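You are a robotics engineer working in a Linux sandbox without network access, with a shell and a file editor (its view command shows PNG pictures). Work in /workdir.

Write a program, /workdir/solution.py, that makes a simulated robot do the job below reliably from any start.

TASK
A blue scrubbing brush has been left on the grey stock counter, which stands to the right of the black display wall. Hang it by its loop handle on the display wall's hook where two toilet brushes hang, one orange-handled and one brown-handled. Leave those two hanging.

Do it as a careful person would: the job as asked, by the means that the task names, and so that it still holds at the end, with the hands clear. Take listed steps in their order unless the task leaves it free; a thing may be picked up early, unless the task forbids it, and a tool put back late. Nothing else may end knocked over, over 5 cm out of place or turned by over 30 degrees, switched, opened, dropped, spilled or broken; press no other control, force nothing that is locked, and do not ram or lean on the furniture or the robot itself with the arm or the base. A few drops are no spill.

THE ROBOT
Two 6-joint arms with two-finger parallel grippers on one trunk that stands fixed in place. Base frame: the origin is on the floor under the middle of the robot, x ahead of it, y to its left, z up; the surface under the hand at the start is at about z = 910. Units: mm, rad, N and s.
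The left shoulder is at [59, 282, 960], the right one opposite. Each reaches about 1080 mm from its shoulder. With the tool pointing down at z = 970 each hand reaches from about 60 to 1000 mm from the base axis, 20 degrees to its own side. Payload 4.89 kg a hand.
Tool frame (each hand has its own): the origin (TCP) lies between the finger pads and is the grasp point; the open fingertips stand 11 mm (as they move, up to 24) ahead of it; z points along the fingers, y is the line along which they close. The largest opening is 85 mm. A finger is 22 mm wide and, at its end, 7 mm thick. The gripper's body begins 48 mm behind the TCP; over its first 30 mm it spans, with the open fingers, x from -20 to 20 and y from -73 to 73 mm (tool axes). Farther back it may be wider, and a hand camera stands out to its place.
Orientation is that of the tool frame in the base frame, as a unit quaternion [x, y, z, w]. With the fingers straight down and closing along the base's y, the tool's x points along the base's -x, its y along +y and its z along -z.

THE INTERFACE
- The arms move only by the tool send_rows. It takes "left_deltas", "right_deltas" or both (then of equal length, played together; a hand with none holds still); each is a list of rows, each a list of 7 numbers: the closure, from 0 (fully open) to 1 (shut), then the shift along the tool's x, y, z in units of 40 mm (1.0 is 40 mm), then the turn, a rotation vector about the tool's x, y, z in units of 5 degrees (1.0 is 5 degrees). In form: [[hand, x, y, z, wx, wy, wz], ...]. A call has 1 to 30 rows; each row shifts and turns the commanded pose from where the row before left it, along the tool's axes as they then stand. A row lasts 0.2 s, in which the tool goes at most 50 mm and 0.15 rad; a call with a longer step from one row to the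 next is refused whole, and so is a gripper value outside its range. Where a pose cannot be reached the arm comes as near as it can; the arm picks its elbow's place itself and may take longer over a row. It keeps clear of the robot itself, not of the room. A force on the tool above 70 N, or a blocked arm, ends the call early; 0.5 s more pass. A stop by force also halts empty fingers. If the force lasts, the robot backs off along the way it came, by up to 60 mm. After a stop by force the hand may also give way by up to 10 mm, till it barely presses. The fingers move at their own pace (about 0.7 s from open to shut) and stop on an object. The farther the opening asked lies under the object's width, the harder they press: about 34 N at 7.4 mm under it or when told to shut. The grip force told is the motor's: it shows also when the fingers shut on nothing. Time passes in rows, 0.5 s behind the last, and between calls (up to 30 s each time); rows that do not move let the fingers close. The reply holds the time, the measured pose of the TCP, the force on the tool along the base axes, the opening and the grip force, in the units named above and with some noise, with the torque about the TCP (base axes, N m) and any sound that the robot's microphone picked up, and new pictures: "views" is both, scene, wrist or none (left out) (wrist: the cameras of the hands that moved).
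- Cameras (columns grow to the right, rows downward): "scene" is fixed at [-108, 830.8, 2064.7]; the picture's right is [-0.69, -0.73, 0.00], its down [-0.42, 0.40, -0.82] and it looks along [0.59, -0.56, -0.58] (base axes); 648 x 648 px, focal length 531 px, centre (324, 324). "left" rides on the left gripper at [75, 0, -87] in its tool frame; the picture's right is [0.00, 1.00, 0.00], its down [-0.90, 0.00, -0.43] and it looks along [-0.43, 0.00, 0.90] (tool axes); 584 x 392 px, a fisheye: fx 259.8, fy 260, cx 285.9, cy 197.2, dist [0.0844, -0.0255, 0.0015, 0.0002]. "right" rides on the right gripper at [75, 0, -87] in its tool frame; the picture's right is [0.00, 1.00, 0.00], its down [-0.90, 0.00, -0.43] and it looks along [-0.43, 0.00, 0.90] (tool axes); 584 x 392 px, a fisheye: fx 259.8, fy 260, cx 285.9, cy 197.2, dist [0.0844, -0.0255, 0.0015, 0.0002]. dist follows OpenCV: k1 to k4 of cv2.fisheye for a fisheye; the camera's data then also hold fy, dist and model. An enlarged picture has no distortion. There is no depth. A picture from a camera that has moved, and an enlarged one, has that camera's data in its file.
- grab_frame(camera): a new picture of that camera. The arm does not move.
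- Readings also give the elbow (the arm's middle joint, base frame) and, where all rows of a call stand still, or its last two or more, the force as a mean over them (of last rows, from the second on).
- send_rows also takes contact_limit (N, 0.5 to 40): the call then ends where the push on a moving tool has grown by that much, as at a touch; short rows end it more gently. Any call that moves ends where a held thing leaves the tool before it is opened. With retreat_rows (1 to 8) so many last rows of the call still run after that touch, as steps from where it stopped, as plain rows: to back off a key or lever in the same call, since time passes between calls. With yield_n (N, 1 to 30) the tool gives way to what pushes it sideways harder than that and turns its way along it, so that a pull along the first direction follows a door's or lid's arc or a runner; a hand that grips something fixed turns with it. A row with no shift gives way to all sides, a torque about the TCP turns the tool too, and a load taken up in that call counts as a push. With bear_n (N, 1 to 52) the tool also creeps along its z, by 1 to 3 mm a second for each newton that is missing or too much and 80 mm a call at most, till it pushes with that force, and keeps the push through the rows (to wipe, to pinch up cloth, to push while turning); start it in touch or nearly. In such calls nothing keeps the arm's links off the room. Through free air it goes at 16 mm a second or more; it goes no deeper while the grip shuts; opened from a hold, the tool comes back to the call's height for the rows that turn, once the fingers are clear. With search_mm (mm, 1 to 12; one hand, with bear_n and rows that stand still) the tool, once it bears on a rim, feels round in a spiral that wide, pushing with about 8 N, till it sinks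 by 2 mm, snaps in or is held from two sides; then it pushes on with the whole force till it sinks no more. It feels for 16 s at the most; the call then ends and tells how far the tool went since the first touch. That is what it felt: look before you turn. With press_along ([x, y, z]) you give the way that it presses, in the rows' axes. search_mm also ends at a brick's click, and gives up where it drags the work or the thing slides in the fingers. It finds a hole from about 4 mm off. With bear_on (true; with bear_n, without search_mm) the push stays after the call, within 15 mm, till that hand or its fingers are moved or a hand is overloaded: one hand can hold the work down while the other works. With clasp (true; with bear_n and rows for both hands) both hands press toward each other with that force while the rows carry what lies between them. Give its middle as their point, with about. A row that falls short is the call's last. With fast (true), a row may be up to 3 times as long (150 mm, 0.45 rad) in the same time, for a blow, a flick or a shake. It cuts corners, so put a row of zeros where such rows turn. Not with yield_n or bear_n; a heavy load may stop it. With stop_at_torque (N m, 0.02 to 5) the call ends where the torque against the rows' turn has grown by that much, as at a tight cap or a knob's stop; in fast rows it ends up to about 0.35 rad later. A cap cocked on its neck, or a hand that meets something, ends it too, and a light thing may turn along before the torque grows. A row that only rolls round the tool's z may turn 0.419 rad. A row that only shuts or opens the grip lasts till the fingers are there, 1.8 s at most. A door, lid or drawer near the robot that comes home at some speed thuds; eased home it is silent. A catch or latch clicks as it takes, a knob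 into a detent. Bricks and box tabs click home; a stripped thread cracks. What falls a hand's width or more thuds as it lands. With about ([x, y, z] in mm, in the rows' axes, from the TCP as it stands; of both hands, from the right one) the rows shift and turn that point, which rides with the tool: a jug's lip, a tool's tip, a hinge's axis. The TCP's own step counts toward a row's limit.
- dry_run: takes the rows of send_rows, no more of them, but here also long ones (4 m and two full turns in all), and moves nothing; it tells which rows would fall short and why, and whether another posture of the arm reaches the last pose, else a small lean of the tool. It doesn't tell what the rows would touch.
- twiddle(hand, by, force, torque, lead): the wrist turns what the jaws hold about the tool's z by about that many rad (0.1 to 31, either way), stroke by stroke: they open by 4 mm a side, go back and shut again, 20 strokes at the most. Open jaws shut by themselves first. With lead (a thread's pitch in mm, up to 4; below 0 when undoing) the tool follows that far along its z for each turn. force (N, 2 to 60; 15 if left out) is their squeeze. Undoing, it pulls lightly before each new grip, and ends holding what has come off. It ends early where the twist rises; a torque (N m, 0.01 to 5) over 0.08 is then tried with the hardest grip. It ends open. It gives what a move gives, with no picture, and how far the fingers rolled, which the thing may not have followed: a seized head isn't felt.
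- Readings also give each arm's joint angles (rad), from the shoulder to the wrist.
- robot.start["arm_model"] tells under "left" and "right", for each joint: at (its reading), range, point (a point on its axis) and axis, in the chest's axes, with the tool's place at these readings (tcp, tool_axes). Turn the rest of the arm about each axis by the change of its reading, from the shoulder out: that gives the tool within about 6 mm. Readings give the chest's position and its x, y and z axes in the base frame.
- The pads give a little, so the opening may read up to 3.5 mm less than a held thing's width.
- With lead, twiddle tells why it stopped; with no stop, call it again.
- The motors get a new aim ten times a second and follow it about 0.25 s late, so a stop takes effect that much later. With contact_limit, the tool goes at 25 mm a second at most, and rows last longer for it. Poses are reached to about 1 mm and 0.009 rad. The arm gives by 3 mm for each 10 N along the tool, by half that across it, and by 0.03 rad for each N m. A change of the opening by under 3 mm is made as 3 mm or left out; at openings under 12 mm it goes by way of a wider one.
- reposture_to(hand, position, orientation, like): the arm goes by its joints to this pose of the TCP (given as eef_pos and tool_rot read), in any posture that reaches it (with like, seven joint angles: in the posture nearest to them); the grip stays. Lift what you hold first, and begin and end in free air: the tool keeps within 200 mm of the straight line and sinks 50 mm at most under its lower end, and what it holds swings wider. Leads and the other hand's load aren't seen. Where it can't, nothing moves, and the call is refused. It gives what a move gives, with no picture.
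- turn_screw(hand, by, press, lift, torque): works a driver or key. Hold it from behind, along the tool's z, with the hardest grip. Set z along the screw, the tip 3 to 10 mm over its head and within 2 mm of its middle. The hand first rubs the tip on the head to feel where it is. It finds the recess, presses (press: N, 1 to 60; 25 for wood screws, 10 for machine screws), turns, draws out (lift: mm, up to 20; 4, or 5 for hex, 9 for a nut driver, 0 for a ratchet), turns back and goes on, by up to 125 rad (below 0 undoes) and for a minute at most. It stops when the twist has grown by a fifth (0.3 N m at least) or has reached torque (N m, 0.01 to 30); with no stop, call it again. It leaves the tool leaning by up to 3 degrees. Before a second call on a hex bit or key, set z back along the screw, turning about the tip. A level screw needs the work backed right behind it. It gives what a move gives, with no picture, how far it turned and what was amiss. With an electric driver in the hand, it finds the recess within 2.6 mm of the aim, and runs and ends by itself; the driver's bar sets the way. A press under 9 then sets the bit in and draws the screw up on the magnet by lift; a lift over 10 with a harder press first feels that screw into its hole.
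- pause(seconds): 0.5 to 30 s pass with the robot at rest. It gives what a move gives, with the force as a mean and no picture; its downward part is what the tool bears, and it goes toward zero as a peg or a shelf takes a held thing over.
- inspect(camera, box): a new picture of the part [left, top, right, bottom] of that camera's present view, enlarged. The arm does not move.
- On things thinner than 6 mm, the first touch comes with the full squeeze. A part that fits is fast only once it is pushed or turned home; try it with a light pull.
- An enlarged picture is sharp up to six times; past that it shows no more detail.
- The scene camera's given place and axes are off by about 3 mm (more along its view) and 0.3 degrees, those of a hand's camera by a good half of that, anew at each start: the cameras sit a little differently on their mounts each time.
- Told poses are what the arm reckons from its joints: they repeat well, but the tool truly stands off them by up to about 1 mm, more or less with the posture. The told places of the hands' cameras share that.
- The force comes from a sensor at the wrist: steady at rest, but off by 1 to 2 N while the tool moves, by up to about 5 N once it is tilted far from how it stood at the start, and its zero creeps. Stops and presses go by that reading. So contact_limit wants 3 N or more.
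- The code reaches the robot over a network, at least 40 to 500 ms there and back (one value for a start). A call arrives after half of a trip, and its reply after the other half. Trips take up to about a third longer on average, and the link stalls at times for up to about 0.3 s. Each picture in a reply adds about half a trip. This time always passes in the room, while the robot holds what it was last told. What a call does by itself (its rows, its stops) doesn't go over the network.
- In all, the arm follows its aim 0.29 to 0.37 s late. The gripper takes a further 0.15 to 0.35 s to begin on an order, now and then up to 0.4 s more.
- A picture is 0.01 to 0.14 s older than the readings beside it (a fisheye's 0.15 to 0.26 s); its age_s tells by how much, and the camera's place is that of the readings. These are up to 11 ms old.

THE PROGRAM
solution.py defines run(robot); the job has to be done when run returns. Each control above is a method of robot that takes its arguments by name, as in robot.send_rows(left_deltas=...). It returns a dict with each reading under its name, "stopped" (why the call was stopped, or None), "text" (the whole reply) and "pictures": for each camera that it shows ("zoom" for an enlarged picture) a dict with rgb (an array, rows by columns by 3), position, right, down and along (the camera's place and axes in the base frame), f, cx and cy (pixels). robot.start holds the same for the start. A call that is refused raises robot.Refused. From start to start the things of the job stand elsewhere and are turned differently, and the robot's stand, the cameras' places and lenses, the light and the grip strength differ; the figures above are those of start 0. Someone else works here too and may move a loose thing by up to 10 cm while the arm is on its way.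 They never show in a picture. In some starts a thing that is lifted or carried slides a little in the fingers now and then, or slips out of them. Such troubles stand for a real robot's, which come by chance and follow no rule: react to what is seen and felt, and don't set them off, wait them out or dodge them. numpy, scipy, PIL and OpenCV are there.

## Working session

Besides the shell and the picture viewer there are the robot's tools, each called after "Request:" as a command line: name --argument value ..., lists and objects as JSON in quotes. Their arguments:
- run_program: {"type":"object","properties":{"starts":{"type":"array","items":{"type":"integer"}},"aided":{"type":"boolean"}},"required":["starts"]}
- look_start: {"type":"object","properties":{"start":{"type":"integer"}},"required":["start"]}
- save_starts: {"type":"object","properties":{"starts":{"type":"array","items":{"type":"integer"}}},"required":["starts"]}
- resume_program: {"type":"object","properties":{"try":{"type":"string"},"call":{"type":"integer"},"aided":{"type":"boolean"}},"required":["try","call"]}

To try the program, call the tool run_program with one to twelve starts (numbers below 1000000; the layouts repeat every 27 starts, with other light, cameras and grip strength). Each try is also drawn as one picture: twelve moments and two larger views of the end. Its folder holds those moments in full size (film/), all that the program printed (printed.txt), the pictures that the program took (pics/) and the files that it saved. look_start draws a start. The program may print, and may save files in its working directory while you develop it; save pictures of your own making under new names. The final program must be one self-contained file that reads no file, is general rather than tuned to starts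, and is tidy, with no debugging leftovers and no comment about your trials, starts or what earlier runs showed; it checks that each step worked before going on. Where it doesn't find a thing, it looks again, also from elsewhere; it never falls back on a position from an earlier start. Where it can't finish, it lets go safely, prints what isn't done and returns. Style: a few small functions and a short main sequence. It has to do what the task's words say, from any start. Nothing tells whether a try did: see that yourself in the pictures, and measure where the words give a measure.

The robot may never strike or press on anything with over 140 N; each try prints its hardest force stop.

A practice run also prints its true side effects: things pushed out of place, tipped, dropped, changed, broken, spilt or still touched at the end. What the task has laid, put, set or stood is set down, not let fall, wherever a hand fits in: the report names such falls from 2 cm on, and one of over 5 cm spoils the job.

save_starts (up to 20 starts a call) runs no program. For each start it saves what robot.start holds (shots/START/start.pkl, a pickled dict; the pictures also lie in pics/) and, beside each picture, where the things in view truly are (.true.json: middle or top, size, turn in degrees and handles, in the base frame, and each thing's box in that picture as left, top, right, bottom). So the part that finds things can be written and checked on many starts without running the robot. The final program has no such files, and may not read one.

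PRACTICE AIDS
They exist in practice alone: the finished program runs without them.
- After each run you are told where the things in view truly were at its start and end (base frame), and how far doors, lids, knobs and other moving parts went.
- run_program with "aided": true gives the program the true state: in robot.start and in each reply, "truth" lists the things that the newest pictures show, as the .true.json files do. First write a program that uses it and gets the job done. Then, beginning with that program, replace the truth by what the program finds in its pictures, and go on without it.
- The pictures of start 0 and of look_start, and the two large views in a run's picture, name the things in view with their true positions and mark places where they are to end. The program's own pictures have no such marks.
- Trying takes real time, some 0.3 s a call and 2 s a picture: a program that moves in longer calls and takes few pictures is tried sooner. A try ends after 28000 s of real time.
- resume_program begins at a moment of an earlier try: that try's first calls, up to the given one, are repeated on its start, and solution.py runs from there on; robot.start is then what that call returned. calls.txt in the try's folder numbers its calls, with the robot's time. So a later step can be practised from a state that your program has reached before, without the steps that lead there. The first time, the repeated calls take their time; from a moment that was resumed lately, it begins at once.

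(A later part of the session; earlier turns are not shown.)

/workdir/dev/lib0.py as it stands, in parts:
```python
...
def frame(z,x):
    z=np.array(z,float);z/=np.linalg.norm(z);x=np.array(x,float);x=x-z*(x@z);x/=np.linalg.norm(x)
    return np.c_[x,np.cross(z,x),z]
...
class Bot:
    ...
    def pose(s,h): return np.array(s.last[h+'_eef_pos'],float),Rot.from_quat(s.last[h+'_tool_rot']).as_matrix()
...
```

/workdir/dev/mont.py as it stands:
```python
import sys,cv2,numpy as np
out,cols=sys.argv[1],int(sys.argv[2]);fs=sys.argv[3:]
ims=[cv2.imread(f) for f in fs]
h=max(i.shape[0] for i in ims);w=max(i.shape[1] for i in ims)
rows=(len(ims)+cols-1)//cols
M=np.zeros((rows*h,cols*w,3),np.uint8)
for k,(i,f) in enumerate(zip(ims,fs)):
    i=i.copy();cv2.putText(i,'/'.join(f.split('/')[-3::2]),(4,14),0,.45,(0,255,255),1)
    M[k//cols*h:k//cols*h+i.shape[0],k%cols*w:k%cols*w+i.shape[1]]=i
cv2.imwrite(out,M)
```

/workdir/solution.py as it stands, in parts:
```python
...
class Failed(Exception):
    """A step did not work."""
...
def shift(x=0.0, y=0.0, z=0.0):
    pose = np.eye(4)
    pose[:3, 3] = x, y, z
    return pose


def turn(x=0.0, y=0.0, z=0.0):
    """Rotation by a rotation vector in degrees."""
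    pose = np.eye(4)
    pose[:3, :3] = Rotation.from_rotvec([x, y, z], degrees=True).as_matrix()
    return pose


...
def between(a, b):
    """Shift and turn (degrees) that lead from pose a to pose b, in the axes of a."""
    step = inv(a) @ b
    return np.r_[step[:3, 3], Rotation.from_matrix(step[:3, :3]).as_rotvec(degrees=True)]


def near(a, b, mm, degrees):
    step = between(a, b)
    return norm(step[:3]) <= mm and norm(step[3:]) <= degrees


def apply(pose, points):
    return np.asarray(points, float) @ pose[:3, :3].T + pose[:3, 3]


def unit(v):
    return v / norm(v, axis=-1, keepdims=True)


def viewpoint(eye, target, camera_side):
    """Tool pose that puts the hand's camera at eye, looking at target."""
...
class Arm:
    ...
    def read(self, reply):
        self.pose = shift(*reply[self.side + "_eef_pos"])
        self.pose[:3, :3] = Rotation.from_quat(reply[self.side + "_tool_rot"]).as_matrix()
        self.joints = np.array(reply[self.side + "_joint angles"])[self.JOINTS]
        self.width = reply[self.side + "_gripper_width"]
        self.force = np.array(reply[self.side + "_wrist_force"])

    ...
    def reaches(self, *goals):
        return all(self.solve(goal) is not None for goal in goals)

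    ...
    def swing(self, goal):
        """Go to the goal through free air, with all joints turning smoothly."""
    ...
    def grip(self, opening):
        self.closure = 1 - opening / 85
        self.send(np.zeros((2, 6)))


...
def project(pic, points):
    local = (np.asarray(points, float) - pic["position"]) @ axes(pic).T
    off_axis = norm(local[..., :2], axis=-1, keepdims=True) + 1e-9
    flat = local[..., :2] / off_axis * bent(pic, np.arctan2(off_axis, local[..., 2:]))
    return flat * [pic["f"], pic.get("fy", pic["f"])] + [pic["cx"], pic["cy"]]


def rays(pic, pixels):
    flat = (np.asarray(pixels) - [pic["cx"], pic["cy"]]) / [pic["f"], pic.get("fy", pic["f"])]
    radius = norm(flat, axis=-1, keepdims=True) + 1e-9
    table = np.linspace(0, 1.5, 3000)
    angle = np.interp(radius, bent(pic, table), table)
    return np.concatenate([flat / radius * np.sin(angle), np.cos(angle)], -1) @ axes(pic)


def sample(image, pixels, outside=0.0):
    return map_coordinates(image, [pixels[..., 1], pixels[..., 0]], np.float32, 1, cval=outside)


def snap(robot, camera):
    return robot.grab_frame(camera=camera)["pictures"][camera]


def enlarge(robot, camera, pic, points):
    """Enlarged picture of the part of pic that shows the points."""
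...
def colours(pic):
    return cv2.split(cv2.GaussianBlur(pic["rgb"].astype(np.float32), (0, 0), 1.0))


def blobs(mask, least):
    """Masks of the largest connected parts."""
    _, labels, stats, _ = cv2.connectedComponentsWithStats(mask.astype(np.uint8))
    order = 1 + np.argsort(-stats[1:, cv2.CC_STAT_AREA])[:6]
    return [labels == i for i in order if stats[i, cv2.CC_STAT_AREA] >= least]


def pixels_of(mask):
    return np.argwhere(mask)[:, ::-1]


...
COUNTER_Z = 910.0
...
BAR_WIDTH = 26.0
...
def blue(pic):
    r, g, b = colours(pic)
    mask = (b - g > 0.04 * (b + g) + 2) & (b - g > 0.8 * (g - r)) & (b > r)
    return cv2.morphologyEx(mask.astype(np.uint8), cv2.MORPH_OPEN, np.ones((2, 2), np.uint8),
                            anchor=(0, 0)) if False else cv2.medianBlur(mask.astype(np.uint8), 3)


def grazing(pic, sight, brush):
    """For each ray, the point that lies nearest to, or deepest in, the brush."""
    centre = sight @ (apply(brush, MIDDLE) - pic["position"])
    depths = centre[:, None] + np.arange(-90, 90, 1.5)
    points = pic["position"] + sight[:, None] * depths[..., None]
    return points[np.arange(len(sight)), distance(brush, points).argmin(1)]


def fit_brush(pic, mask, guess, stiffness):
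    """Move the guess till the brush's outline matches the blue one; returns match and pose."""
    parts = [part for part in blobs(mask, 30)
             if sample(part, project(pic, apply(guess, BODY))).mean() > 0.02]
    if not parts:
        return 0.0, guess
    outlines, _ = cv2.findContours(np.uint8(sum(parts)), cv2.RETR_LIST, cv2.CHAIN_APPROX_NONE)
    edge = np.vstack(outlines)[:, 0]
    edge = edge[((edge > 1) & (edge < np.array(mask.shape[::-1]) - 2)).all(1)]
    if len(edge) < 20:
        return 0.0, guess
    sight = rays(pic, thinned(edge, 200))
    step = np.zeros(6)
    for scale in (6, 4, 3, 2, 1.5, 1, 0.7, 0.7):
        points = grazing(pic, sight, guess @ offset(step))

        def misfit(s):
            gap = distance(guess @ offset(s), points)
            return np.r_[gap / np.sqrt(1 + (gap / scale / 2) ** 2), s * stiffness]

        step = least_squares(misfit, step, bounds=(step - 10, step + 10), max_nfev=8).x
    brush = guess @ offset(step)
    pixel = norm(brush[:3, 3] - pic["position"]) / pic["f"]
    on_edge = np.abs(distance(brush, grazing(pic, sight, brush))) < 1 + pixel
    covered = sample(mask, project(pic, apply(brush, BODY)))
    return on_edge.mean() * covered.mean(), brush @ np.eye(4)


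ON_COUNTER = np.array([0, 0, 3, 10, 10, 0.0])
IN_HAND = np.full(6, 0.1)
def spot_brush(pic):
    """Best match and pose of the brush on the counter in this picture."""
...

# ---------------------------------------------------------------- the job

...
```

Request:
run_program --starts '[0]' --aided true

```text
start 0: the program ran to its end; ended at 78 s after 45 calls; force stops 0; side effects: none; picture: runs/005_start0/film.png
truly, at the start (base frame, mm): scrubbing brush middle [337.0, -56.0, 952.0], turned -40.0 degrees; brush hook top [607.0, 599.0, 1659.0], turned -90.0 degrees; rubber stamp middle [500.0, -430.0, 949.0], turned -90.0 degrees; light switch rocker middle [828.0, -150.0, 1243.0], turned to 7.0 degrees (shut -7.0, open 7.0); tape dispenser middle [670.0, -250.0, 946.0], turned -96.0 degrees; orange-handled curved toilet brush middle [630.0, 596.0, 1440.0], turned -90.0 degrees; ink pad middle [670.0, -470.0, 918.0], turned -90.0 degrees; stapler arm middle [633.0, -31.0, 951.0], turned to -0.0 degrees (shut 0.0, open 9.0); stapler middle [633.0, -30.0, 926.0], turned -78.0 degrees; delivery card middle [330.0, -470.0, 911.0], turned -86.0 degrees; brown-handled curved toilet brush middle [727.0, 597.0, 1440.0], turned -90.0 degrees
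truly, at the end (base frame, mm): scrubbing brush middle [373.0, -141.0, 952.0], turned -41.0 degrees; brush hook top [607.0, 599.0, 1659.0], turned -90.0 degrees; brush ticket holder middle [481.0, 607.0, 1754.0], turned to 0.0 degrees (shut 0.0, open 80.0); orange-handled curved toilet brush middle [630.0, 596.0, 1440.0], turned -90.0 degrees; boxed squeegee middle [579.0, 753.0, 1755.0], turned -90.0 degrees; boxed squeegee middle [620.0, 755.0, 1755.0], turned -90.0 degrees; boxed squeegee middle [661.0, 756.0, 1755.0], turned -90.0 degrees; brown-handled curved toilet brush middle [727.0, 597.0, 1440.0], turned -90.0 degrees; boxed squeegee middle [702.0, 756.0, 1755.0], turned -90.0 degrees; boxed squeegee middle [742.0, 758.0, 1754.0], turned -90.0 degrees; rubber stamp middle [500.0, -430.0, 949.0], turned -90.0 degrees; delivery card middle [330.0, -470.0, 911.0], turned -86.0 degrees; measuring jug middle [640.0, -730.0, 982.0], turned 110.0 degrees; squeegee ticket holder middle [390.0, 754.0, 1910.0], turned to 0.0 degrees (shut 0.0, open 120.0); ink pad middle [670.0, -470.0, 918.0], turned -90.0 degrees
truly, parts that move: light switch rocker turns from -7 (shut) to 7 (open) degrees: 7 at the start, 7 to 7 on the way, 7 at the end; stapler arm turns from 0 (shut) to 9 (open) degrees: -0 at the start, -0 to -0 on the way, -0 at the end; brush ticket holder turns from 0 (shut) to 80 (open) degrees: 0 at the start, 0 to 0 on the way, 0 at the end; squeegee ticket holder turns from 0 (shut) to 120 (open) degrees: 0 at the start, 0 to 0 on the way, 0 at the end; second stock counter drawer slides from 0 (shut) to 475 (open) mm: 0 at the start, 0 to 0 on the way, 0 at the end; mop ticket holder turns from 0 (shut) to 120 (open) degrees: 0 at the start, 0 to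 0 on the way, 0 at the end
[-0.618 -0.168  1.901  4.267  1.583  2.241]
[-0.136 -0.258  1.635  3.543  2.258  2.26 ]
brush 0.973989214003086 [335.2 -60.9 909.9] [  0.   0. -40.]
brush 0.96 [333.9 -57.  908.8] [ -0.    0.1 -39.5]
brush 0.96 [334.4 -56.8 908.5] [ -0.    0.  -39.5]
brush 0.8722343742847443 [333.5 -57.9 909.7] [ -0.    0.  -40.4]
None
brush 0.1250560015439987 [ 363.8 -133.   911.5] [ 0.000e+00 -1.000e-01  1.287e+02]
width 0.0 [ 0.5 -1.   1. ] 0.03020589128136635 [ -7.9  14.1  -3.5  -8.6  12.1 -23.5] [315.5 -61.3 945.1] [([373.0, -141.0, 952.0], 0)]
None
width 0.0 [ 0.5 -0.6  0.3] 0.04895839512348175 [-2.  11.8  4.8 -8.9 -9.1 -4.3] [ 315.6  -65.5 1074.8] [([373.0, -141.0, 952.0], 0)]
None
width 0.0 [ 1.2 -1.2  2. ] 0.0 [ 0.  0. -0.  0. -0. -0.] [ 420.5  594.5 1615.6] [([373.0, -141.0, 952.0], 0)]
None [ 2.  -1.8  3.5] [-0.227 -0.274  1.208  2.079  2.517 -2.7  ]
None [ 1.3 -2.2  3.6] [-0.201 -0.19   1.15   2.093  2.532 -2.684]
None [ 1.  -1.8  4.3] [-0.175 -0.129  1.131  2.112  2.564 -2.656]
None [ 1.1 -2.2  4. ] [-0.159 -0.038  1.054  2.121  2.569 -2.651]
width 0.0 [ 1.1 -2.2  4. ] 0.0 [ 0. -0.  0. -0. -0. -0.] [ 521.7  596.7 1611. ] [([373.0, -141.0, 952.0], 0)]
None [ 1.9 -2.   3.5]
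down [69.8  0.2 -7.2] [-0.1 -0.1 -0.2]
width 0.0 [ 1.9 -2.   3.5] 0.0 [ 0.  0.  0. -0. -0. -0.] [ 521.8  596.7 1594.5] [([373.0, -141.0, 952.0], 0)]
width 71.0 [ 2.  -2.1  3.7] 0.0 [ 0.  0.  0. -0. -0. -0.] [ 521.8  596.7 1594.5] [([373.0, -141.0, 952.0], 0)]
None
```

```bash
cd /workdir; python3 dev/mont.py dev/m.png 3 $(ls runs/005_start0/pics/*left.png | tail -n +2 | head -12); python3 dev/mont.py dev/m2.png 3 $(ls runs/005_start0/pics/*zoom.png | head -3)
```

```text
(no output)
```

View /workdir/dev/m.png

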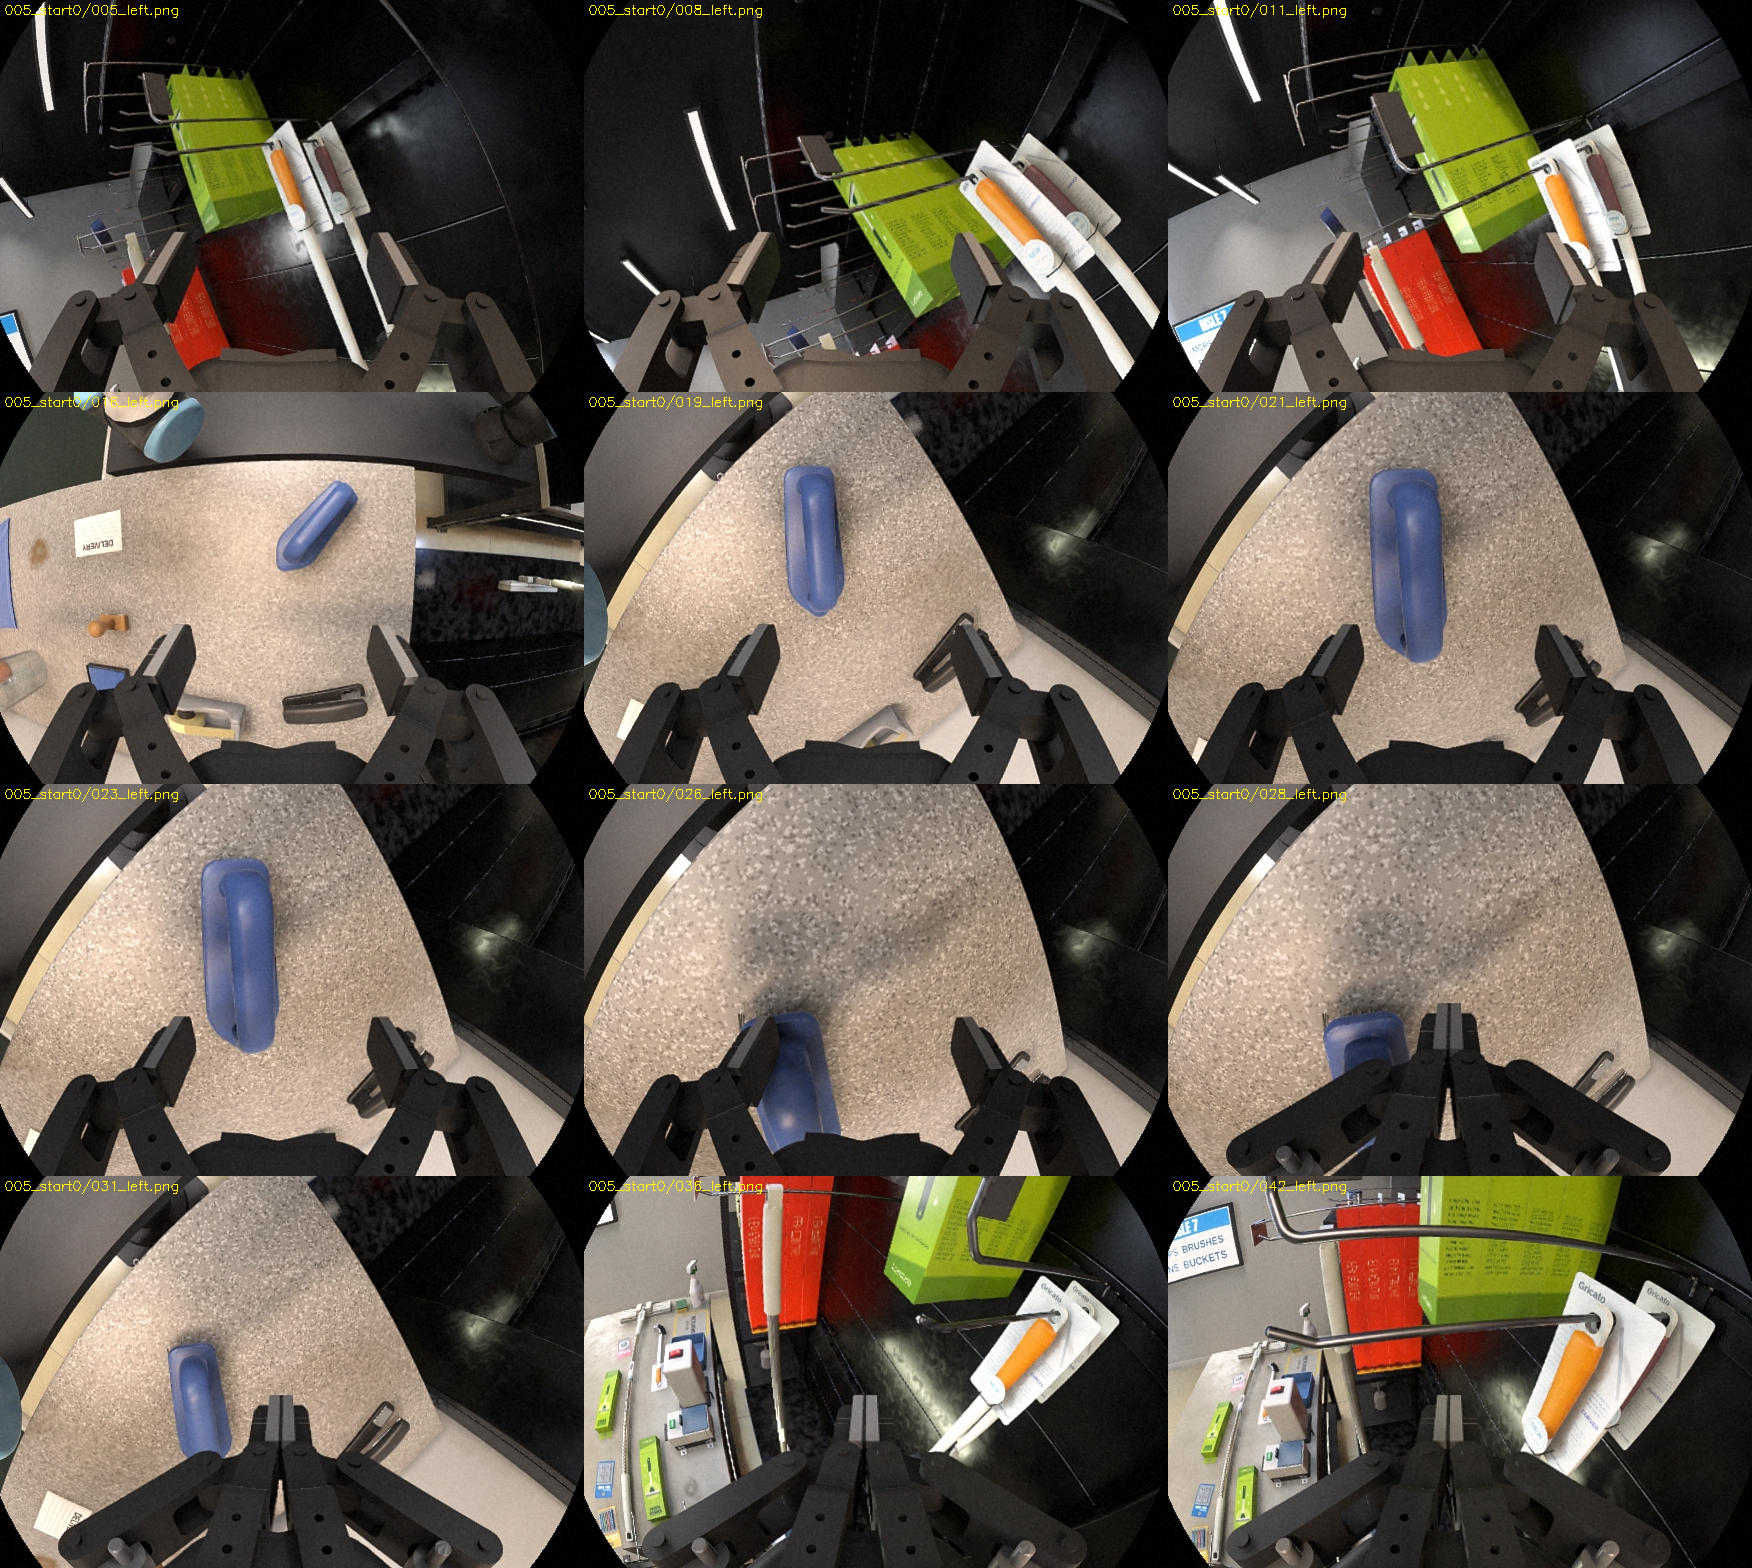

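View /workdir/dev/m2.png

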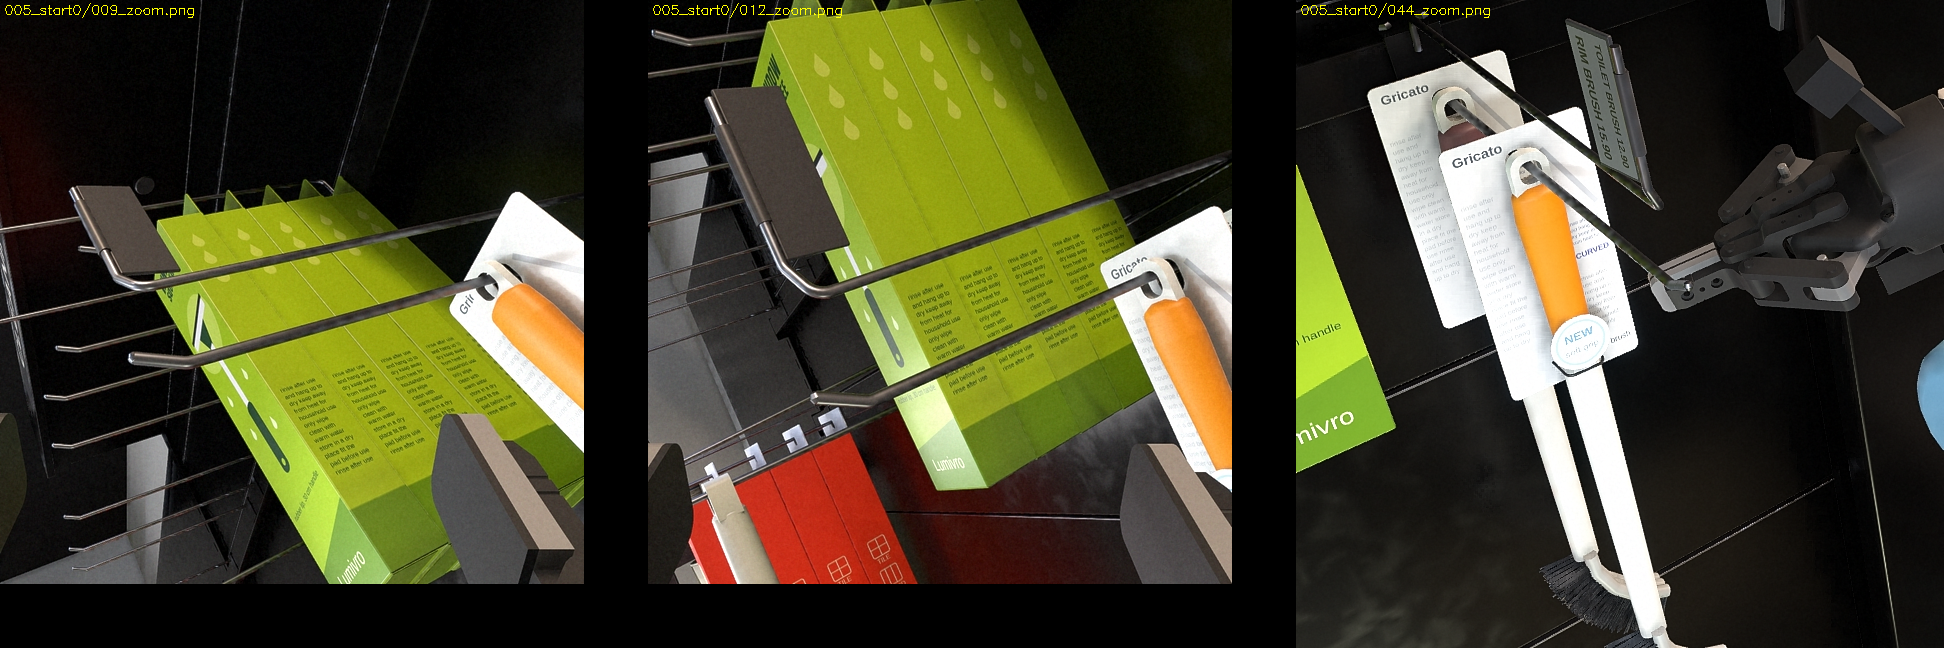

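```bash
cd /workdir; python3 - <<'E'
s=open('solution.py').read()
a=s.index("    return cv2.morphologyEx(mask");b=s.index("def grazing")
s=s[:a]+"    return cv2.medianBlur(mask.astype(np.uint8), 3)\n\n\n"+s[b:]
s=s.replace("brush @ np.eye(4)","brush")
s=s[:s.index("# ---------------------------------------------------------------- the job")]
s+='''# ---------------------------------------------------------------- seeing the hook

ROD_RADIUS = 2.5
BEND = 20.0         # the rod is straight from here on; before, it rises to the tip
TIP_RISE = 10.0
TICKET_ARM = 44.0   # height of the second rod, which carries the price ticket


def orange_handles(pic):
    """Direction and angular size of each orange patch that lies on a white card."""
    r, g, b = colours(pic)
    orange = (r > 80) & (b < 0.55 * r) & (g - b > 0.25 * (r - b)) & (g - b < 0.8 * (r - b))
    found = []
    for part in blobs(orange, 50):
        around = cv2.dilate(np.uint8(part), np.ones((13, 13), np.uint8)) > part
        white = np.minimum(r, b)[around] > 0.55 * np.median(r[part])
        if white.mean() > 0.4:
            found.append((rays(pic, pixels_of(part).mean(0)), np.sqrt(part.sum()) / pic["f"]))
    return found


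def locate_handle(first, second):
    """Middle of the toilet brush's orange handle from two pictures, or None."""
    for a, size_a in orange_handles(first):
        for b, size_b in orange_handles(second):
            base = np.subtract(second["position"], first["position"])
            depths = np.linalg.lstsq(np.c_[a, -b], base, rcond=None)[0]
            sizes = depths * [size_a, size_b]
            if norm(np.c_[a, -b] @ depths - base) < 25 and np.all((sizes > 18) & (sizes < 60)):
                return second["position"] + depths[1] * b
    return None


def wire_contrast(pics, poses, wires):
    """For each pose, how clearly (0 to 1) the pictures show both edges of these straight wires."""
    spots = [np.linspace(a, b, int(norm(np.subtract(b, a)) / 6) + 2) for a, b in wires]
    ways = np.vstack([unit(np.gradient(s, axis=0)) for s in spots])
    points = np.array([apply(pose, np.vstack(spots)) for pose in poses])
    ways = np.array([ways @ pose[:3, :3].T for pose in poses])
    total = 0
    for pic in pics:
        planes = np.sqrt(colours(pic))
        sideways = unit(np.cross(ways, points - pic["position"]))
        for side in (sideways, -sideways):
            inner, outer = (project(pic, points + side * (ROD_RADIUS + d)) for d in (-1, 1))
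            jump = norm([sample(p, outer, np.nan) - sample(p, inner, np.nan) for p in planes], axis=0)
            total += np.tanh(np.nan_to_num(jump) / 4).mean(1)
    return total / (2 * len(pics))


def fit_hook(pics, eye):
    """Match and pose of the hook that runs through the toilet brush's eye."""
    def best(poses, wires, absent=None):
        score = wire_contrast(pics, poses, wires)
        if absent:
            score -= 0.5 * wire_contrast(pics, poses, absent)
        return score.max(), poses[score.argmax()]

    rods = [((-45, 0, z), (45, 0, z)) for z in (0, TICKET_ARM)]
    line = shift(*eye) @ shift(-75)
    for mm, degrees, count in ((18, 6, 25), (2, 2, 11)):
        steps = np.linspace(-mm, mm, count)
        turns = [turn(z=yaw) for yaw in np.linspace(-degrees, degrees, 5)]
        straight, line = best([line @ shift(0, y, z) @ t for y in steps for z in steps for t in turns], rods)
    ends = [((1, 0, TIP_RISE - 0.5), (BEND - 6, 0, 3)), ((18, 1, 48), (11, 3, 59)),
            ((11, 3, 59), (11, 4, 72))]
    beyond = [((-12, 0, z), (6, 0, z)) for z in (0, TICKET_ARM)]
    tip, hook = best([line @ shift(x) for x in np.arange(-220, -20)], ends, beyond)
    return min(straight, tip), hook


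def aim(arm, eye, target):
    """Bring the hand's camera to eye, about upright, and point it at target."""
    for lean in (0.5, 0.0, 1.5, -0.5):
        goal = viewpoint(eye, target, (lean, 0, 1))
        if arm.reaches(goal):
            arm.swing(goal)
            return True
    return False


def find_toilet_brush(robot, arm):
    """Rough place of the eye by which the orange-handled brush hangs."""
    pics = [robot.start["pictures"]["scene"]]
    for eye, way in (((380, 330, 1520), (5, 6, 1)), ((380, 300, 1420), (6, 5, 2)),
                     ((360, 380, 1450), (4, 6, 3))):
        if aim(arm, eye, np.add(eye, way)):
            pics.append(snap(robot, arm.side))
            for earlier in pics[-2::-1]:
                handle = locate_handle(earlier, pics[-1])
                if handle is not None:
                    return handle + (4, 2, 50)
    raise Failed("the orange-handled toilet brush was not found")


def find_hook(robot, arm):
    eye, pics = find_toilet_brush(robot, arm), []
    for place in ((-235, -165, -130), (-245, -205, -5), (-260, -150, -70), (-200, -200, -90)):
        if aim(arm, eye + place, eye + (-130, 0, 10)):
            region = eye + [(x, 0, z) for x in (-220, -10) for z in (-20, 70)]
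            pics.append(enlarge(robot, arm.side, snap(robot, arm.side), region))
        if len(pics) >= 2:
            match, hook = fit_hook(pics, eye)
            if match > 0.3:
                return hook
    raise Failed("the hook's tip was not found")


# ---------------------------------------------------------------- picking up

# Tool poses in the brush frame. Leaning sideways keeps the wrist well bent at the hook.
GRASP = shift(-2, 0, 75) @ turn(x=20) @ turn(y=180)
UPRIGHT_GRASPS = [shift(-2, 0, 75) @ turn(z=yaw) @ turn(y=180) for yaw in (0, 180)]
HOVER = 110.0
OPENING = 60.0


def raised(pose, height=HOVER):
    return shift(z=height) @ pose


def can_take(arm, tool):
    return arm.reaches(raised(tool), *(tool @ turn(z=yaw) for yaw in (-4, 4)))


def park(arm):
    """Move the hand up and out to its own side."""
    arm.swing(arm.mirror @ shift(400, 540, 1260) @ arm.mirror @ turn(y=180))


def find_brush(robot, arm):
    for x, y in ((400, -100), (480, -220), (340, 0)):
        arm.swing(viewpoint((x, y, 1330), (x + 70, y - 20, COUNTER_Z), (-1, 0, 0)))
        for camera in (arm.side, "scene"):
            match, brush = spot_brush(snap(robot, camera))
            if match > 0.65:
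                return brush
    raise Failed("the scrubbing brush is not to be seen on the counter")


def holds(arm):
    return 12 < arm.width < BAR_WIDTH + 8


def grip_pose(robot, arm, expected):
    """Pose of the tool on the held brush, as the hand's camera shows it now."""
    for _ in range(2):
        pic = snap(robot, arm.side)
        match, brush = fit_brush(pic, blue(pic), arm.pose @ inv(expected), IN_HAND)
        if match > 0.3 and holds(arm):
            return inv(brush) @ arm.pose
    raise Failed("the brush is not seen in the hand")


def pick_up(robot, arm, brush, grasp):
    """Take the brush by its bar, watching on the way down that it stays where it was."""
    arm.closure = 1 - OPENING / 85
    arm.swing(raised(brush @ grasp))
    for height, leeway in ((45, 25), (0, 8), (None, 6)):
        pic = snap(robot, arm.side)
        match, seen = fit_brush(pic, blue(pic), brush, ON_COUNTER)
        if match < 0.45 or not near(brush, seen, leeway, leeway):
            raise Failed("the brush is no longer where it was")
        brush = seen
        if height is not None and arm.line(raised(brush @ grasp, height), contact_limit=8):
            raise Failed("the hand met something above the brush")
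    arm.grip(0)
    if not holds(arm) or arm.line(raised(arm.pose), 12):
        raise Failed("the brush did not come up")
    return grip_pose(robot, arm, grasp)


# ---------------------------------------------------------------- hanging

# Brush pose in the hook frame when it hangs at rest, blunt end up, on the rod's axis at x = 0.
HANGING = turn(x=-15) @ turn(x=90) @ turn(z=-90) @ shift(54, 0, -54)
# Way of the loop (along the rod, above it): over the tip, then under the ticket arm.
THREADING = ((-50, 22), (-5, 22), (28, 11), (70, 10))


def hang(robot, arm, hook, held):
    def tool(x, z):
        return hook @ shift(x, 0, z) @ HANGING @ held

    arm.swing(shift(y=-20) @ tool(-85, -110))
    arm.line(tool(-70, 22))
    for x, z in THREADING:
        held = grip_pose(robot, arm, held)
        if arm.line(tool(x, z), 5, contact_limit=5):
            raise Failed("the brush met the hook")
    held = grip_pose(robot, arm, held)
    scene = robot.start["pictures"]["scene"]
    box = apply(hook, [(70 + a, b, c) for a in (-80, 80) for b in (-80, 80) for c in (-150, 60)])
    enlarge(robot, "scene", scene, box)
    arm.line(tool(70, -8), 1, contact_limit=3.5)
    print("touch", between(hook, arm.pose @ inv(HANGING @ held)).round(1))
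    held = grip_pose(robot, arm, held)
    arm.grip(70)
    pic = snap(robot, arm.side)
    match, brush = fit_brush(pic, blue(pic), arm.pose @ inv(held), IN_HAND)
    arm.line(arm.pose @ shift(z=-70))
    for _ in range(3):
        pic = snap(robot, arm.side)
        match, brush = fit_brush(pic, blue(pic), brush, IN_HAND)
        print("hung", match, between(hook, brush @ inv(HANGING)).round(1))
        robot.pause(seconds=1)
    enlarge(robot, "scene", scene, box)


def run(robot):
    left, right = Arm(robot, "left"), Arm(robot, "right")
    park(right)
    hook = find_hook(robot, left)
    for _ in range(3):
        brush = find_brush(robot, left)
        if not can_take(left, brush @ GRASP):
            return print("out of reach")
        try:
            held = pick_up(robot, left, brush, GRASP)
        except Failed as trouble:
            print(trouble)
            left.grip(OPENING)
            left.line(raised(left.pose))
            continue
        return hang(robot, left, hook, held)
'''
open('core.py','w').write(s)
E
cat > dev/trace.py <<'E'


# ======== development tracing
def _fmt(v):
    if isinstance(v, np.ndarray) and v.shape == (4, 4):
        return "<%s %s>" % (v[:3, 3].round(1), Rotation.from_matrix(v[:3, :3]).as_euler("xyz", degrees=True).round(1))
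    if isinstance(v, tuple):
        return " ".join(_fmt(x) for x in v)
    if isinstance(v, (float, np.floating)):
        return "%.2f" % v
    return str(v)


def _wrap(name, post=None):
    f = globals()[name]

    def g(*a, **k):
        r = f(*a, **k)
        print(name, post(a, r) if post else _fmt(r))
        return r
    globals()[name] = g


np.set_printoptions(precision=2, suppress=True, linewidth=200)
for _n in ("find_toilet_brush", "fit_hook", "spot_brush", "fit_brush"):
    _wrap(_n)
_wrap("grip_pose", lambda a, r: (between(GRASP, r).round(1), a[1].width))


class _Spy:
    def __init__(self, robot):
        self._r, self.start, self.Refused, self.n = robot, robot.start, robot.Refused, 0

    def __getattr__(self, name):
        def call(**k):
            r = getattr(self._r, name)(**k)
            self.n += 1
            side = "right" if "right_deltas" in k else "left"
            if name == "send_rows":
                print("  #%d t=%s %s n=%d" % (self.n, r["t"], side, len(k[side + "_deltas"])), r[side + "_eef_pos"], "F", r[side + "_wrist_force"], "w", r[side + "_gripper_width"], r[side + "_grip_force"], "STOP " + r["stopped"] if r["stopped"] else "", [l for l in r["text"].split("\n") if "sound" in l or "heard" in l or "hardest" in l] or "")
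            for t in r.get("truth") or []:
                if t["name"] == "scrubbing brush" and name == "grab_frame":
                    print("  truth", t["centre"], t["yaw"], t["tilt"], t.get("handles"))
            return r
        return call


_run = run


def run(robot):
    _run(_Spy(robot))
E
cat > dev/load.py <<'E'
import json,cv2,numpy as np,glob,sys
sys.path.insert(0,'/workdir')
np.set_printoptions(precision=2,suppress=True,linewidth=200)
def load(f):
    p=json.load(open(f[:-4]+'.json'));p['rgb']=cv2.imread(f)[...,::-1].copy()
    for k in ('position','right','down','along'): p[k]=np.array(p[k])
    return p
E
cat > dev/t8.py <<'E'
from load import *
from core import *
import pickle,time
for i in range(14):
    s=pickle.load(open(f'/workdir/shots/{i}/start.pkl','rb'));p=s['pictures']['scene']
    print(i,[(project(p,d).round(),round(z*norm(p['position']-[630,600,1600]))) for d,z in orange_handles(p)])
d='/workdir/runs/005_start0/pics/'
h=locate_handle(load(d+'000_scene.png'),load(d+'005_left.png'));print(h)
t=time.time();print(fit_hook([load(d+'009_zoom.png'),load(d+'012_zoom.png')],h+(4,2,50)),time.time()-t)
E
cd dev; python3 t8.py; cd ..; cat core.py dev/trace.py > solution.py
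```

```text
0 [(array([487., 729.]), 47), (array([487., 729.]), 37), (array([487., 729.]), 22), (array([487., 729.]), 12)]
1 [(array([474., 922.]), 54), (array([473., 922.]), 47), (array([474., 922.]), 33), (array([474., 922.]), 28)]
2 [(array([425., 768.]), 45), (array([425., 768.]), 33), (array([425., 768.]), 32), (array([425., 768.]), 28), (array([425., 768.]), 24)]
3 [(array([502., 760.]), 48), (array([502., 760.]), 38), (array([502., 760.]), 19)]
4 [(array([469., 758.]), 47), (array([469., 758.]), 36), (array([469., 758.]), 24), (array([469., 758.]), 23)]
5 [(array([473., 547.]), 38), (array([473., 547.]), 19), (array([473., 547.]), 18)]
6 [(array([486., 604.]), 39), (array([486., 604.]), 20)]
7 [(array([492., 629.]), 39), (array([492., 629.]), 21), (array([492., 629.]), 18)]
8 [(array([434., 671.]), 42), (array([435., 671.]), 28), (array([435., 671.]), 22)]
9 [(array([425., 712.]), 44), (array([425., 712.]), 31), (array([425., 712.]), 28)]
10 [(array([444., 704.]), 44), (array([444., 704.]), 31), (array([444., 704.]), 28), (array([444., 704.]), 20)]
11 [(array([535., 795.]), 48), (array([535., 795.]), 24), (array([535., 795.]), 18)]
12 [(array([434., 672.]), 46), (array([434., 672.]), 35), (array([434., 672.]), 27)]
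13 [(array([426., 625.]), 38), (array([426., 625.]), 24), (array([426., 625.]), 23), (array([426., 625.]), 21)]
[ 627.85  600.88 1603.11]
(np.float32(0.54146695), array([[   1.  ,   -0.02,    0.  ,  449.86],
       [   0.02,    1.  ,    0.  ,  596.11],
       [   0.  ,    0.  ,    1.  , 1657.61],
       [   0.  ,    0.  ,    0.  ,    1.  ]])) 0.6530284881591797
```

Request:
run_program --starts '[0]' --aided true

```text
start 0: the program ran to its end; ended at 81 s after 47 calls; force stops 0; side effects: none; picture: runs/006_start0/film.png
truly, at the start (base frame, mm): scrubbing brush middle [337.0, -56.0, 952.0], turned -40.0 degrees; brush hook top [607.0, 599.0, 1659.0], turned -90.0 degrees; rubber stamp middle [500.0, -430.0, 949.0], turned -90.0 degrees; light switch rocker middle [828.0, -150.0, 1243.0], turned to 7.0 degrees (shut -7.0, open 7.0); tape dispenser middle [670.0, -250.0, 946.0], turned -96.0 degrees; orange-handled curved toilet brush middle [630.0, 596.0, 1440.0], turned -90.0 degrees; ink pad middle [670.0, -470.0, 918.0], turned -90.0 degrees; stapler arm middle [633.0, -31.0, 951.0], turned to -0.0 degrees (shut 0.0, open 9.0); stapler middle [633.0, -30.0, 926.0], turned -78.0 degrees; delivery card middle [330.0, -470.0, 911.0], turned -86.0 degrees; brown-handled curved toilet brush middle [727.0, 597.0, 1440.0], turned -90.0 degrees
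truly, at the end (base frame, mm): scrubbing brush middle [522.0, 594.0, 1601.0], turned -89.0 degrees; brush hook top [607.0, 599.0, 1659.0], turned -90.0 degrees; brush ticket holder middle [481.0, 607.0, 1754.0], turned to 0.0 degrees (shut 0.0, open 80.0); orange-handled curved toilet brush middle [630.0, 596.0, 1440.0], turned -90.0 degrees; boxed squeegee middle [579.0, 753.0, 1755.0], turned -90.0 degrees; boxed squeegee middle [620.0, 755.0, 1755.0], turned -90.0 degrees; boxed squeegee middle [661.0, 756.0, 1755.0], turned -90.0 degrees; brown-handled curved toilet brush middle [727.0, 597.0, 1440.0], turned -90.0 degrees; boxed squeegee middle [702.0, 756.0, 1755.0], turned -90.0 degrees; boxed squeegee middle [742.0, 758.0, 1754.0], turned -90.0 degrees; rubber stamp middle [500.0, -430.0, 949.0], turned -90.0 degrees; delivery card middle [330.0, -470.0, 911.0], turned -86.0 degrees; squeegee ticket holder middle [390.0, 754.0, 1910.0], turned to 0.0 degrees (shut 0.0, open 120.0); measuring jug middle [640.0, -730.0, 982.0], turned 110.0 degrees; ink pad middle [670.0, -470.0, 918.0], turned -90.0 degrees
truly, parts that move: light switch rocker turns from -7 (shut) to 7 (open) degrees: 7 at the start, 7 to 7 on the way, 7 at the end; stapler arm turns from 0 (shut) to 9 (open) degrees: -0 at the start, -0 to -0 on the way, -0 at the end; brush ticket holder turns from 0 (shut) to 80 (open) degrees: 0 at the start, 0 to 0 on the way, 0 at the end; squeegee ticket holder turns from 0 (shut) to 120 (open) degrees: 0 at the start, 0 to 0 on the way, 0 at the end; second stock counter drawer slides from 0 (shut) to 475 (open) mm: 0 at the start, 0 to 0 on the way, 0 at the end; second squeegee ticket holder turns from 0 (shut) to 120 (open) degrees: 0 at the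 start, 0 to 0 on the way, 0 at the end; mop ticket holder turns from 0 (shut) to 120 (open) degrees: 0 at the start, 0 to 0 on the way, 0 at the end
639.0]]
fit_brush 0.60 <[ 378.6  634.7 1612.5] [ -0.8  76.8 -88.4]>
grip_pose (array([ 0.9,  2.1, -0.6, -2.7,  0.6, -0. ]), 26.1)
  #27 t=59.5 left n=4 [401.1, 561.0, 1636.2] F [1.5, -1.6, 1.2] w 26.1 34.0  
  truth [401.0, 590.0, 1626.0] -87.0 75 [[400.0, 560.0, 1643.0]]
fit_brush 0.56 <[ 397.2  630.9 1614.1] [ -1.9  74.1 -92.2]>
grip_pose (array([ 0.2,  3.4,  3.1, -1.5,  1.9, -0.8]), 26.1)
  #29 t=62.7 left n=10 [449.4, 565.1, 1634.6] F [1.0, -2.7, 1.9] w 26.1 33.1  
  truth [449.0, 594.0, 1624.0] -85.0 76 [[448.0, 564.0, 1641.0]]
fit_brush 0.57 <[ 445.5  636.1 1613.4] [  0.7  75.8 -88.9]>
grip_pose (array([ 1.1,  2.9,  2. , -1.2,  1. , -0.8]), 26.1)
  #31 t=65.2 left n=7 [480.2, 564.7, 1624.7] F [1.5, -2.1, 2.6] w 26.1 34.0  
  truth [479.0, 594.0, 1614.0] -86.0 76 [[479.0, 564.0, 1631.0]]
fit_brush 0.51 <[ 476.   633.7 1602.2] [  0.6  73.2 -89.3]>
grip_pose (array([-0.3,  3.2,  3.7, -0.2,  2.9,  0.1]), 26.1)
  #33 t=68.0 left n=9 [524.9, 566.6, 1621.9] F [0.9, -2.7, 2.3] w 26.1 33.4  
  truth [524.0, 596.0, 1612.0] -83.0 77 [[524.0, 566.0, 1629.0]]
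fit_brush 0.50 <[ 517.5  642.2 1599.8] [ -3.6  75.  -88.5]>
grip_pose (array([-0.3,  1.9, -3.7, -4.2,  2.7, -0.4]), 26.1)
  #36 t=71.3 left n=19 [522.4, 564.3, 1614.7] F [2.8, -1.8, 3.7] w 26.1 33.6 STOP stopped in row 12 (left hand): the force on the tool changed by as much as was asked; the commanded pose now lies on the row's line, as far along as the tool got 
touch [71.1  3.7  1.3  0.3  0.6  2.4]
  truth [522.0, 593.0, 1605.0] -83.0 77 [[521.0, 563.0, 1621.0]]
fit_brush 0.49 <[ 518.6  634.7 1594.8] [  1.3  76.8 -89. ]>
grip_pose (array([ 1.3,  3.3,  3.2, -0.4,  1.4, -0.9]), 26.1)
  #38 t=73.6 left n=2 [522.7, 564.4, 1614.6] F [2.1, -2.1, 3.8] w 71.0 0.1  
  truth [522.0, 594.0, 1601.0] -89.0 66 [[523.0, 568.0, 1623.0]]
fit_brush 0.65 <[ 518.3  638.5 1584. ] [ -2.6  67.2 -90.6]>
  #40 t=75.2 left n=4 [505.4, 520.6, 1623.3] F [2.8, -1.4, 4.3] w 71.0 0.0  
  truth [522.0, 594.0, 1601.0] -89.0 66 [[523.0, 567.0, 1624.0]]
fit_brush 0.73 <[ 518.4  633.1 1581.8] [ -2.   63.7 -90.6]>
hung 0.7251361790299415 [ 71.1  10.6  -3.5 -11.3   0.9   0.2]
  truth [522.0, 594.0, 1601.0] -89.0 66 [[523.0, 568.0, 1624.0]]
fit_brush 0.69 <[ 518.8  634.6 1580.9] [ -2.1  62.4 -90.2]>
hung 0.6864637672901153 [ 71.8  13.8  -3.9 -12.6   0.9   0.8]
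  truth [522.0, 594.0, 1601.0] -89.0 66 [[523.0, 568.0, 1624.0]]
fit_brush 0.71 <[ 519.1  634.3 1582.1] [ -1.1  64.1 -90.1]>
hung 0.709049162864685 [ 71.2  11.4  -3.4 -10.9   0.5  -0. ]
```

```bash
cd /workdir; head -50 runs/006_start0/printed.txt; python3 dev/mont.py dev/m.png 3 $(ls runs/006_start0/pics/*left.png | tail -n 12 | sed -n '1p;2p;3p;5p;7p;9p;12p') $(ls runs/006_start0/pics/*zoom.png | tail -2)
```

```text
  #1 t=3.2 right n=12 [400.3, -539.6, 1260.0] F [0.8, 0.6, 0.2] w 85.0 0.0  
  #2 t=10.0 left n=30 [583.2, 391.2, 1459.4] F [1.8, 0.8, 2.0] w 85.0 0.0  
  #3 t=13.9 left n=16 [444.3, 424.0, 1506.2] F [3.3, 0.5, 4.2] w 85.0 0.1  
  truth [337.0, -56.0, 952.0] -40.0 0 [[330.0, -50.0, 985.0]]
find_toilet_brush [ 632.09  602.73 1653.12]
  #5 t=16.4 left n=8 [438.4, 535.6, 1566.2] F [3.4, 0.4, 5.8] w 85.0 0.1  
  truth [337.0, -56.0, 952.0] -40.0 0 [[330.0, -50.0, 985.0]]
  #8 t=19.1 left n=8 [431.6, 501.9, 1628.2] F [3.0, -0.8, 4.5] w 85.0 0.0  
  truth [337.0, -56.0, 952.0] -40.0 0 [[330.0, -50.0, 985.0]]
fit_hook 0.68 <[ 449.1  596.7 1657.6] [0. 0. 1.]>
  #11 t=26.9 left n=30 [637.8, 20.9, 1317.3] F [0.2, 1.3, -1.1] w 85.0 0.0  
  #12 t=30.8 left n=16 [447.8, -106.0, 1226.9] F [0.7, -1.4, 1.0] w 85.0 0.0  
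  truth [337.0, -56.0, 952.0] -40.0 0 [[330.0, -50.0, 985.0]]
fit_brush 0.96 <[334.8 -61.1 908.7] [  0.   -0.  -40.6]>
fit_brush 0.52 <[331.1 -57.7 910. ] [  0.    0.  144.3]>
fit_brush 0.07 <[ 466.8 -784.5  912.2] [ 0.  0. -8.]>
fit_brush 0.09 <[ 461.3 -749.5  910.3] [   0.    0. -178.]>
fit_brush 0.17 <[ 607.8 -477.2  908. ] [  0.   -0.  -95.9]>
fit_brush 0.19 <[ 611.2 -445.   908.2] [-0.   0.  92.4]>
spot_brush 0.96 <[334.8 -61.1 908.7] [  0.   -0.  -40.6]>
  #14 t=35.5 left n=12 [334.3, -59.7, 1093.4] F [1.0, -0.6, 0.4] w 60.5 0.1  
  truth [337.0, -56.0, 952.0] -40.0 0 [[330.0, -50.0, 985.0]]
fit_brush 0.96 <[334.2 -56.7 907.6] [  0.    0.  -39.6]>
  #16 t=39.2 left n=4 [332.4, -55.3, 1027.7] F [0.0, -1.6, 0.6] w 60.5 0.0  
  truth [337.0, -56.0, 952.0] -40.0 0 [[330.0, -50.0, 985.0]]
fit_brush 0.89 <[334.3 -57.9 907.3] [  0.    0.  -40.3]>
  #18 t=42.0 left n=3 [332.5, -56.5, 982.2] F [0.2, -0.6, 0.9] w 60.5 0.1  
  truth [337.0, -56.0, 952.0] -40.0 0 [[330.0, -50.0, 985.0]]
fit_brush 0.92 <[334.6 -56.8 906.8] [ -0.    0.  -39.8]>
  #20 t=44.1 left n=2 [332.4, -56.6, 982.7] F [-0.1, -1.8, 1.7] w 26.1 33.9  
  #21 t=46.8 left n=10 [332.3, -56.0, 1092.4] F [0.0, -0.2, -0.8] w 26.1 34.1  
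  truth [334.0, -59.0, 1062.0] -40.0 0 [[327.0, -53.0, 1095.0]]
fit_brush 0.74 <[ 331.6  -61.2 1017.1] [ -1.3  -2.  -40.8]>
grip_pose (array([-1.8,  2.6,  0.5, -1.4,  2.6,  0.3]), 26.1)
  #23 t=53.9 left n=30 [387.8, 530.1, 1489.2] F [1.6, -2.2, 1.9] w 26.1 34.2  
  #24 t=55.5 left n=4 [366.2, 542.3, 1498.6] F [2.5, -1.6, 2.5] w 26.1 33.9  
  #25 t=57.6 left n=7 [383.5, 561.2, 1632.7] F [1.8, -2.4, 2.3] w 26.1 33.8  
  truth [383.0, 590.0, 1623.0] -88.0 77 [[383.0, 560.0, 1639.0]]
fit_brush 0.60 <[ 378.6  634.7 1612.5] [ -0.8  76.8 -88.4]>
grip_pose (array([ 0.9,  2.1, -0.6, -2.7,  0.6, -0. ]), 26.1)
  #27 t=59.5 left n=4 [401.1, 561.0, 1636.2] F [1.5, -1.6, 1.2] w 26.1 34.0  
  truth [401.0, 590.0, 1626.0] -87.0 75 [[400.0, 560.0, 1643.0]]
fit_brush 0.56 <[ 397.2  630.9 1614.1] [ -1.9  74.1 -92.2]>
grip_pose (array([ 0.2,  3.4,  3.1, -1.5,  1.9, -0.8]), 26.1)
  #29 t=62.7 left n=10 [449.4, 565.1, 1634.6] F [1.0, -2.7, 1.9] w 26.1 33.1  
  truth [449.0, 594.0, 1624.0] -85.0 76 [[448.0, 564.0, 1641.0]]
fit_brush 0.57 <[ 445.5  636.1 1613.4] [  0.7  75.8 -88.9]>
grip_pose (array([ 1.1,  2.9,  2. , -1.2,  1. , -0.8]), 26.1)
  #31 t=65.2 left n=7 [480.2, 564.7, 1624.7] F [1.5, -2.1, 2.6] w 26.1 34.0  
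  truth [479.0, 594.0, 1614.0] -86.0 76 [[479.0, 564.0, 1631.0]]
```

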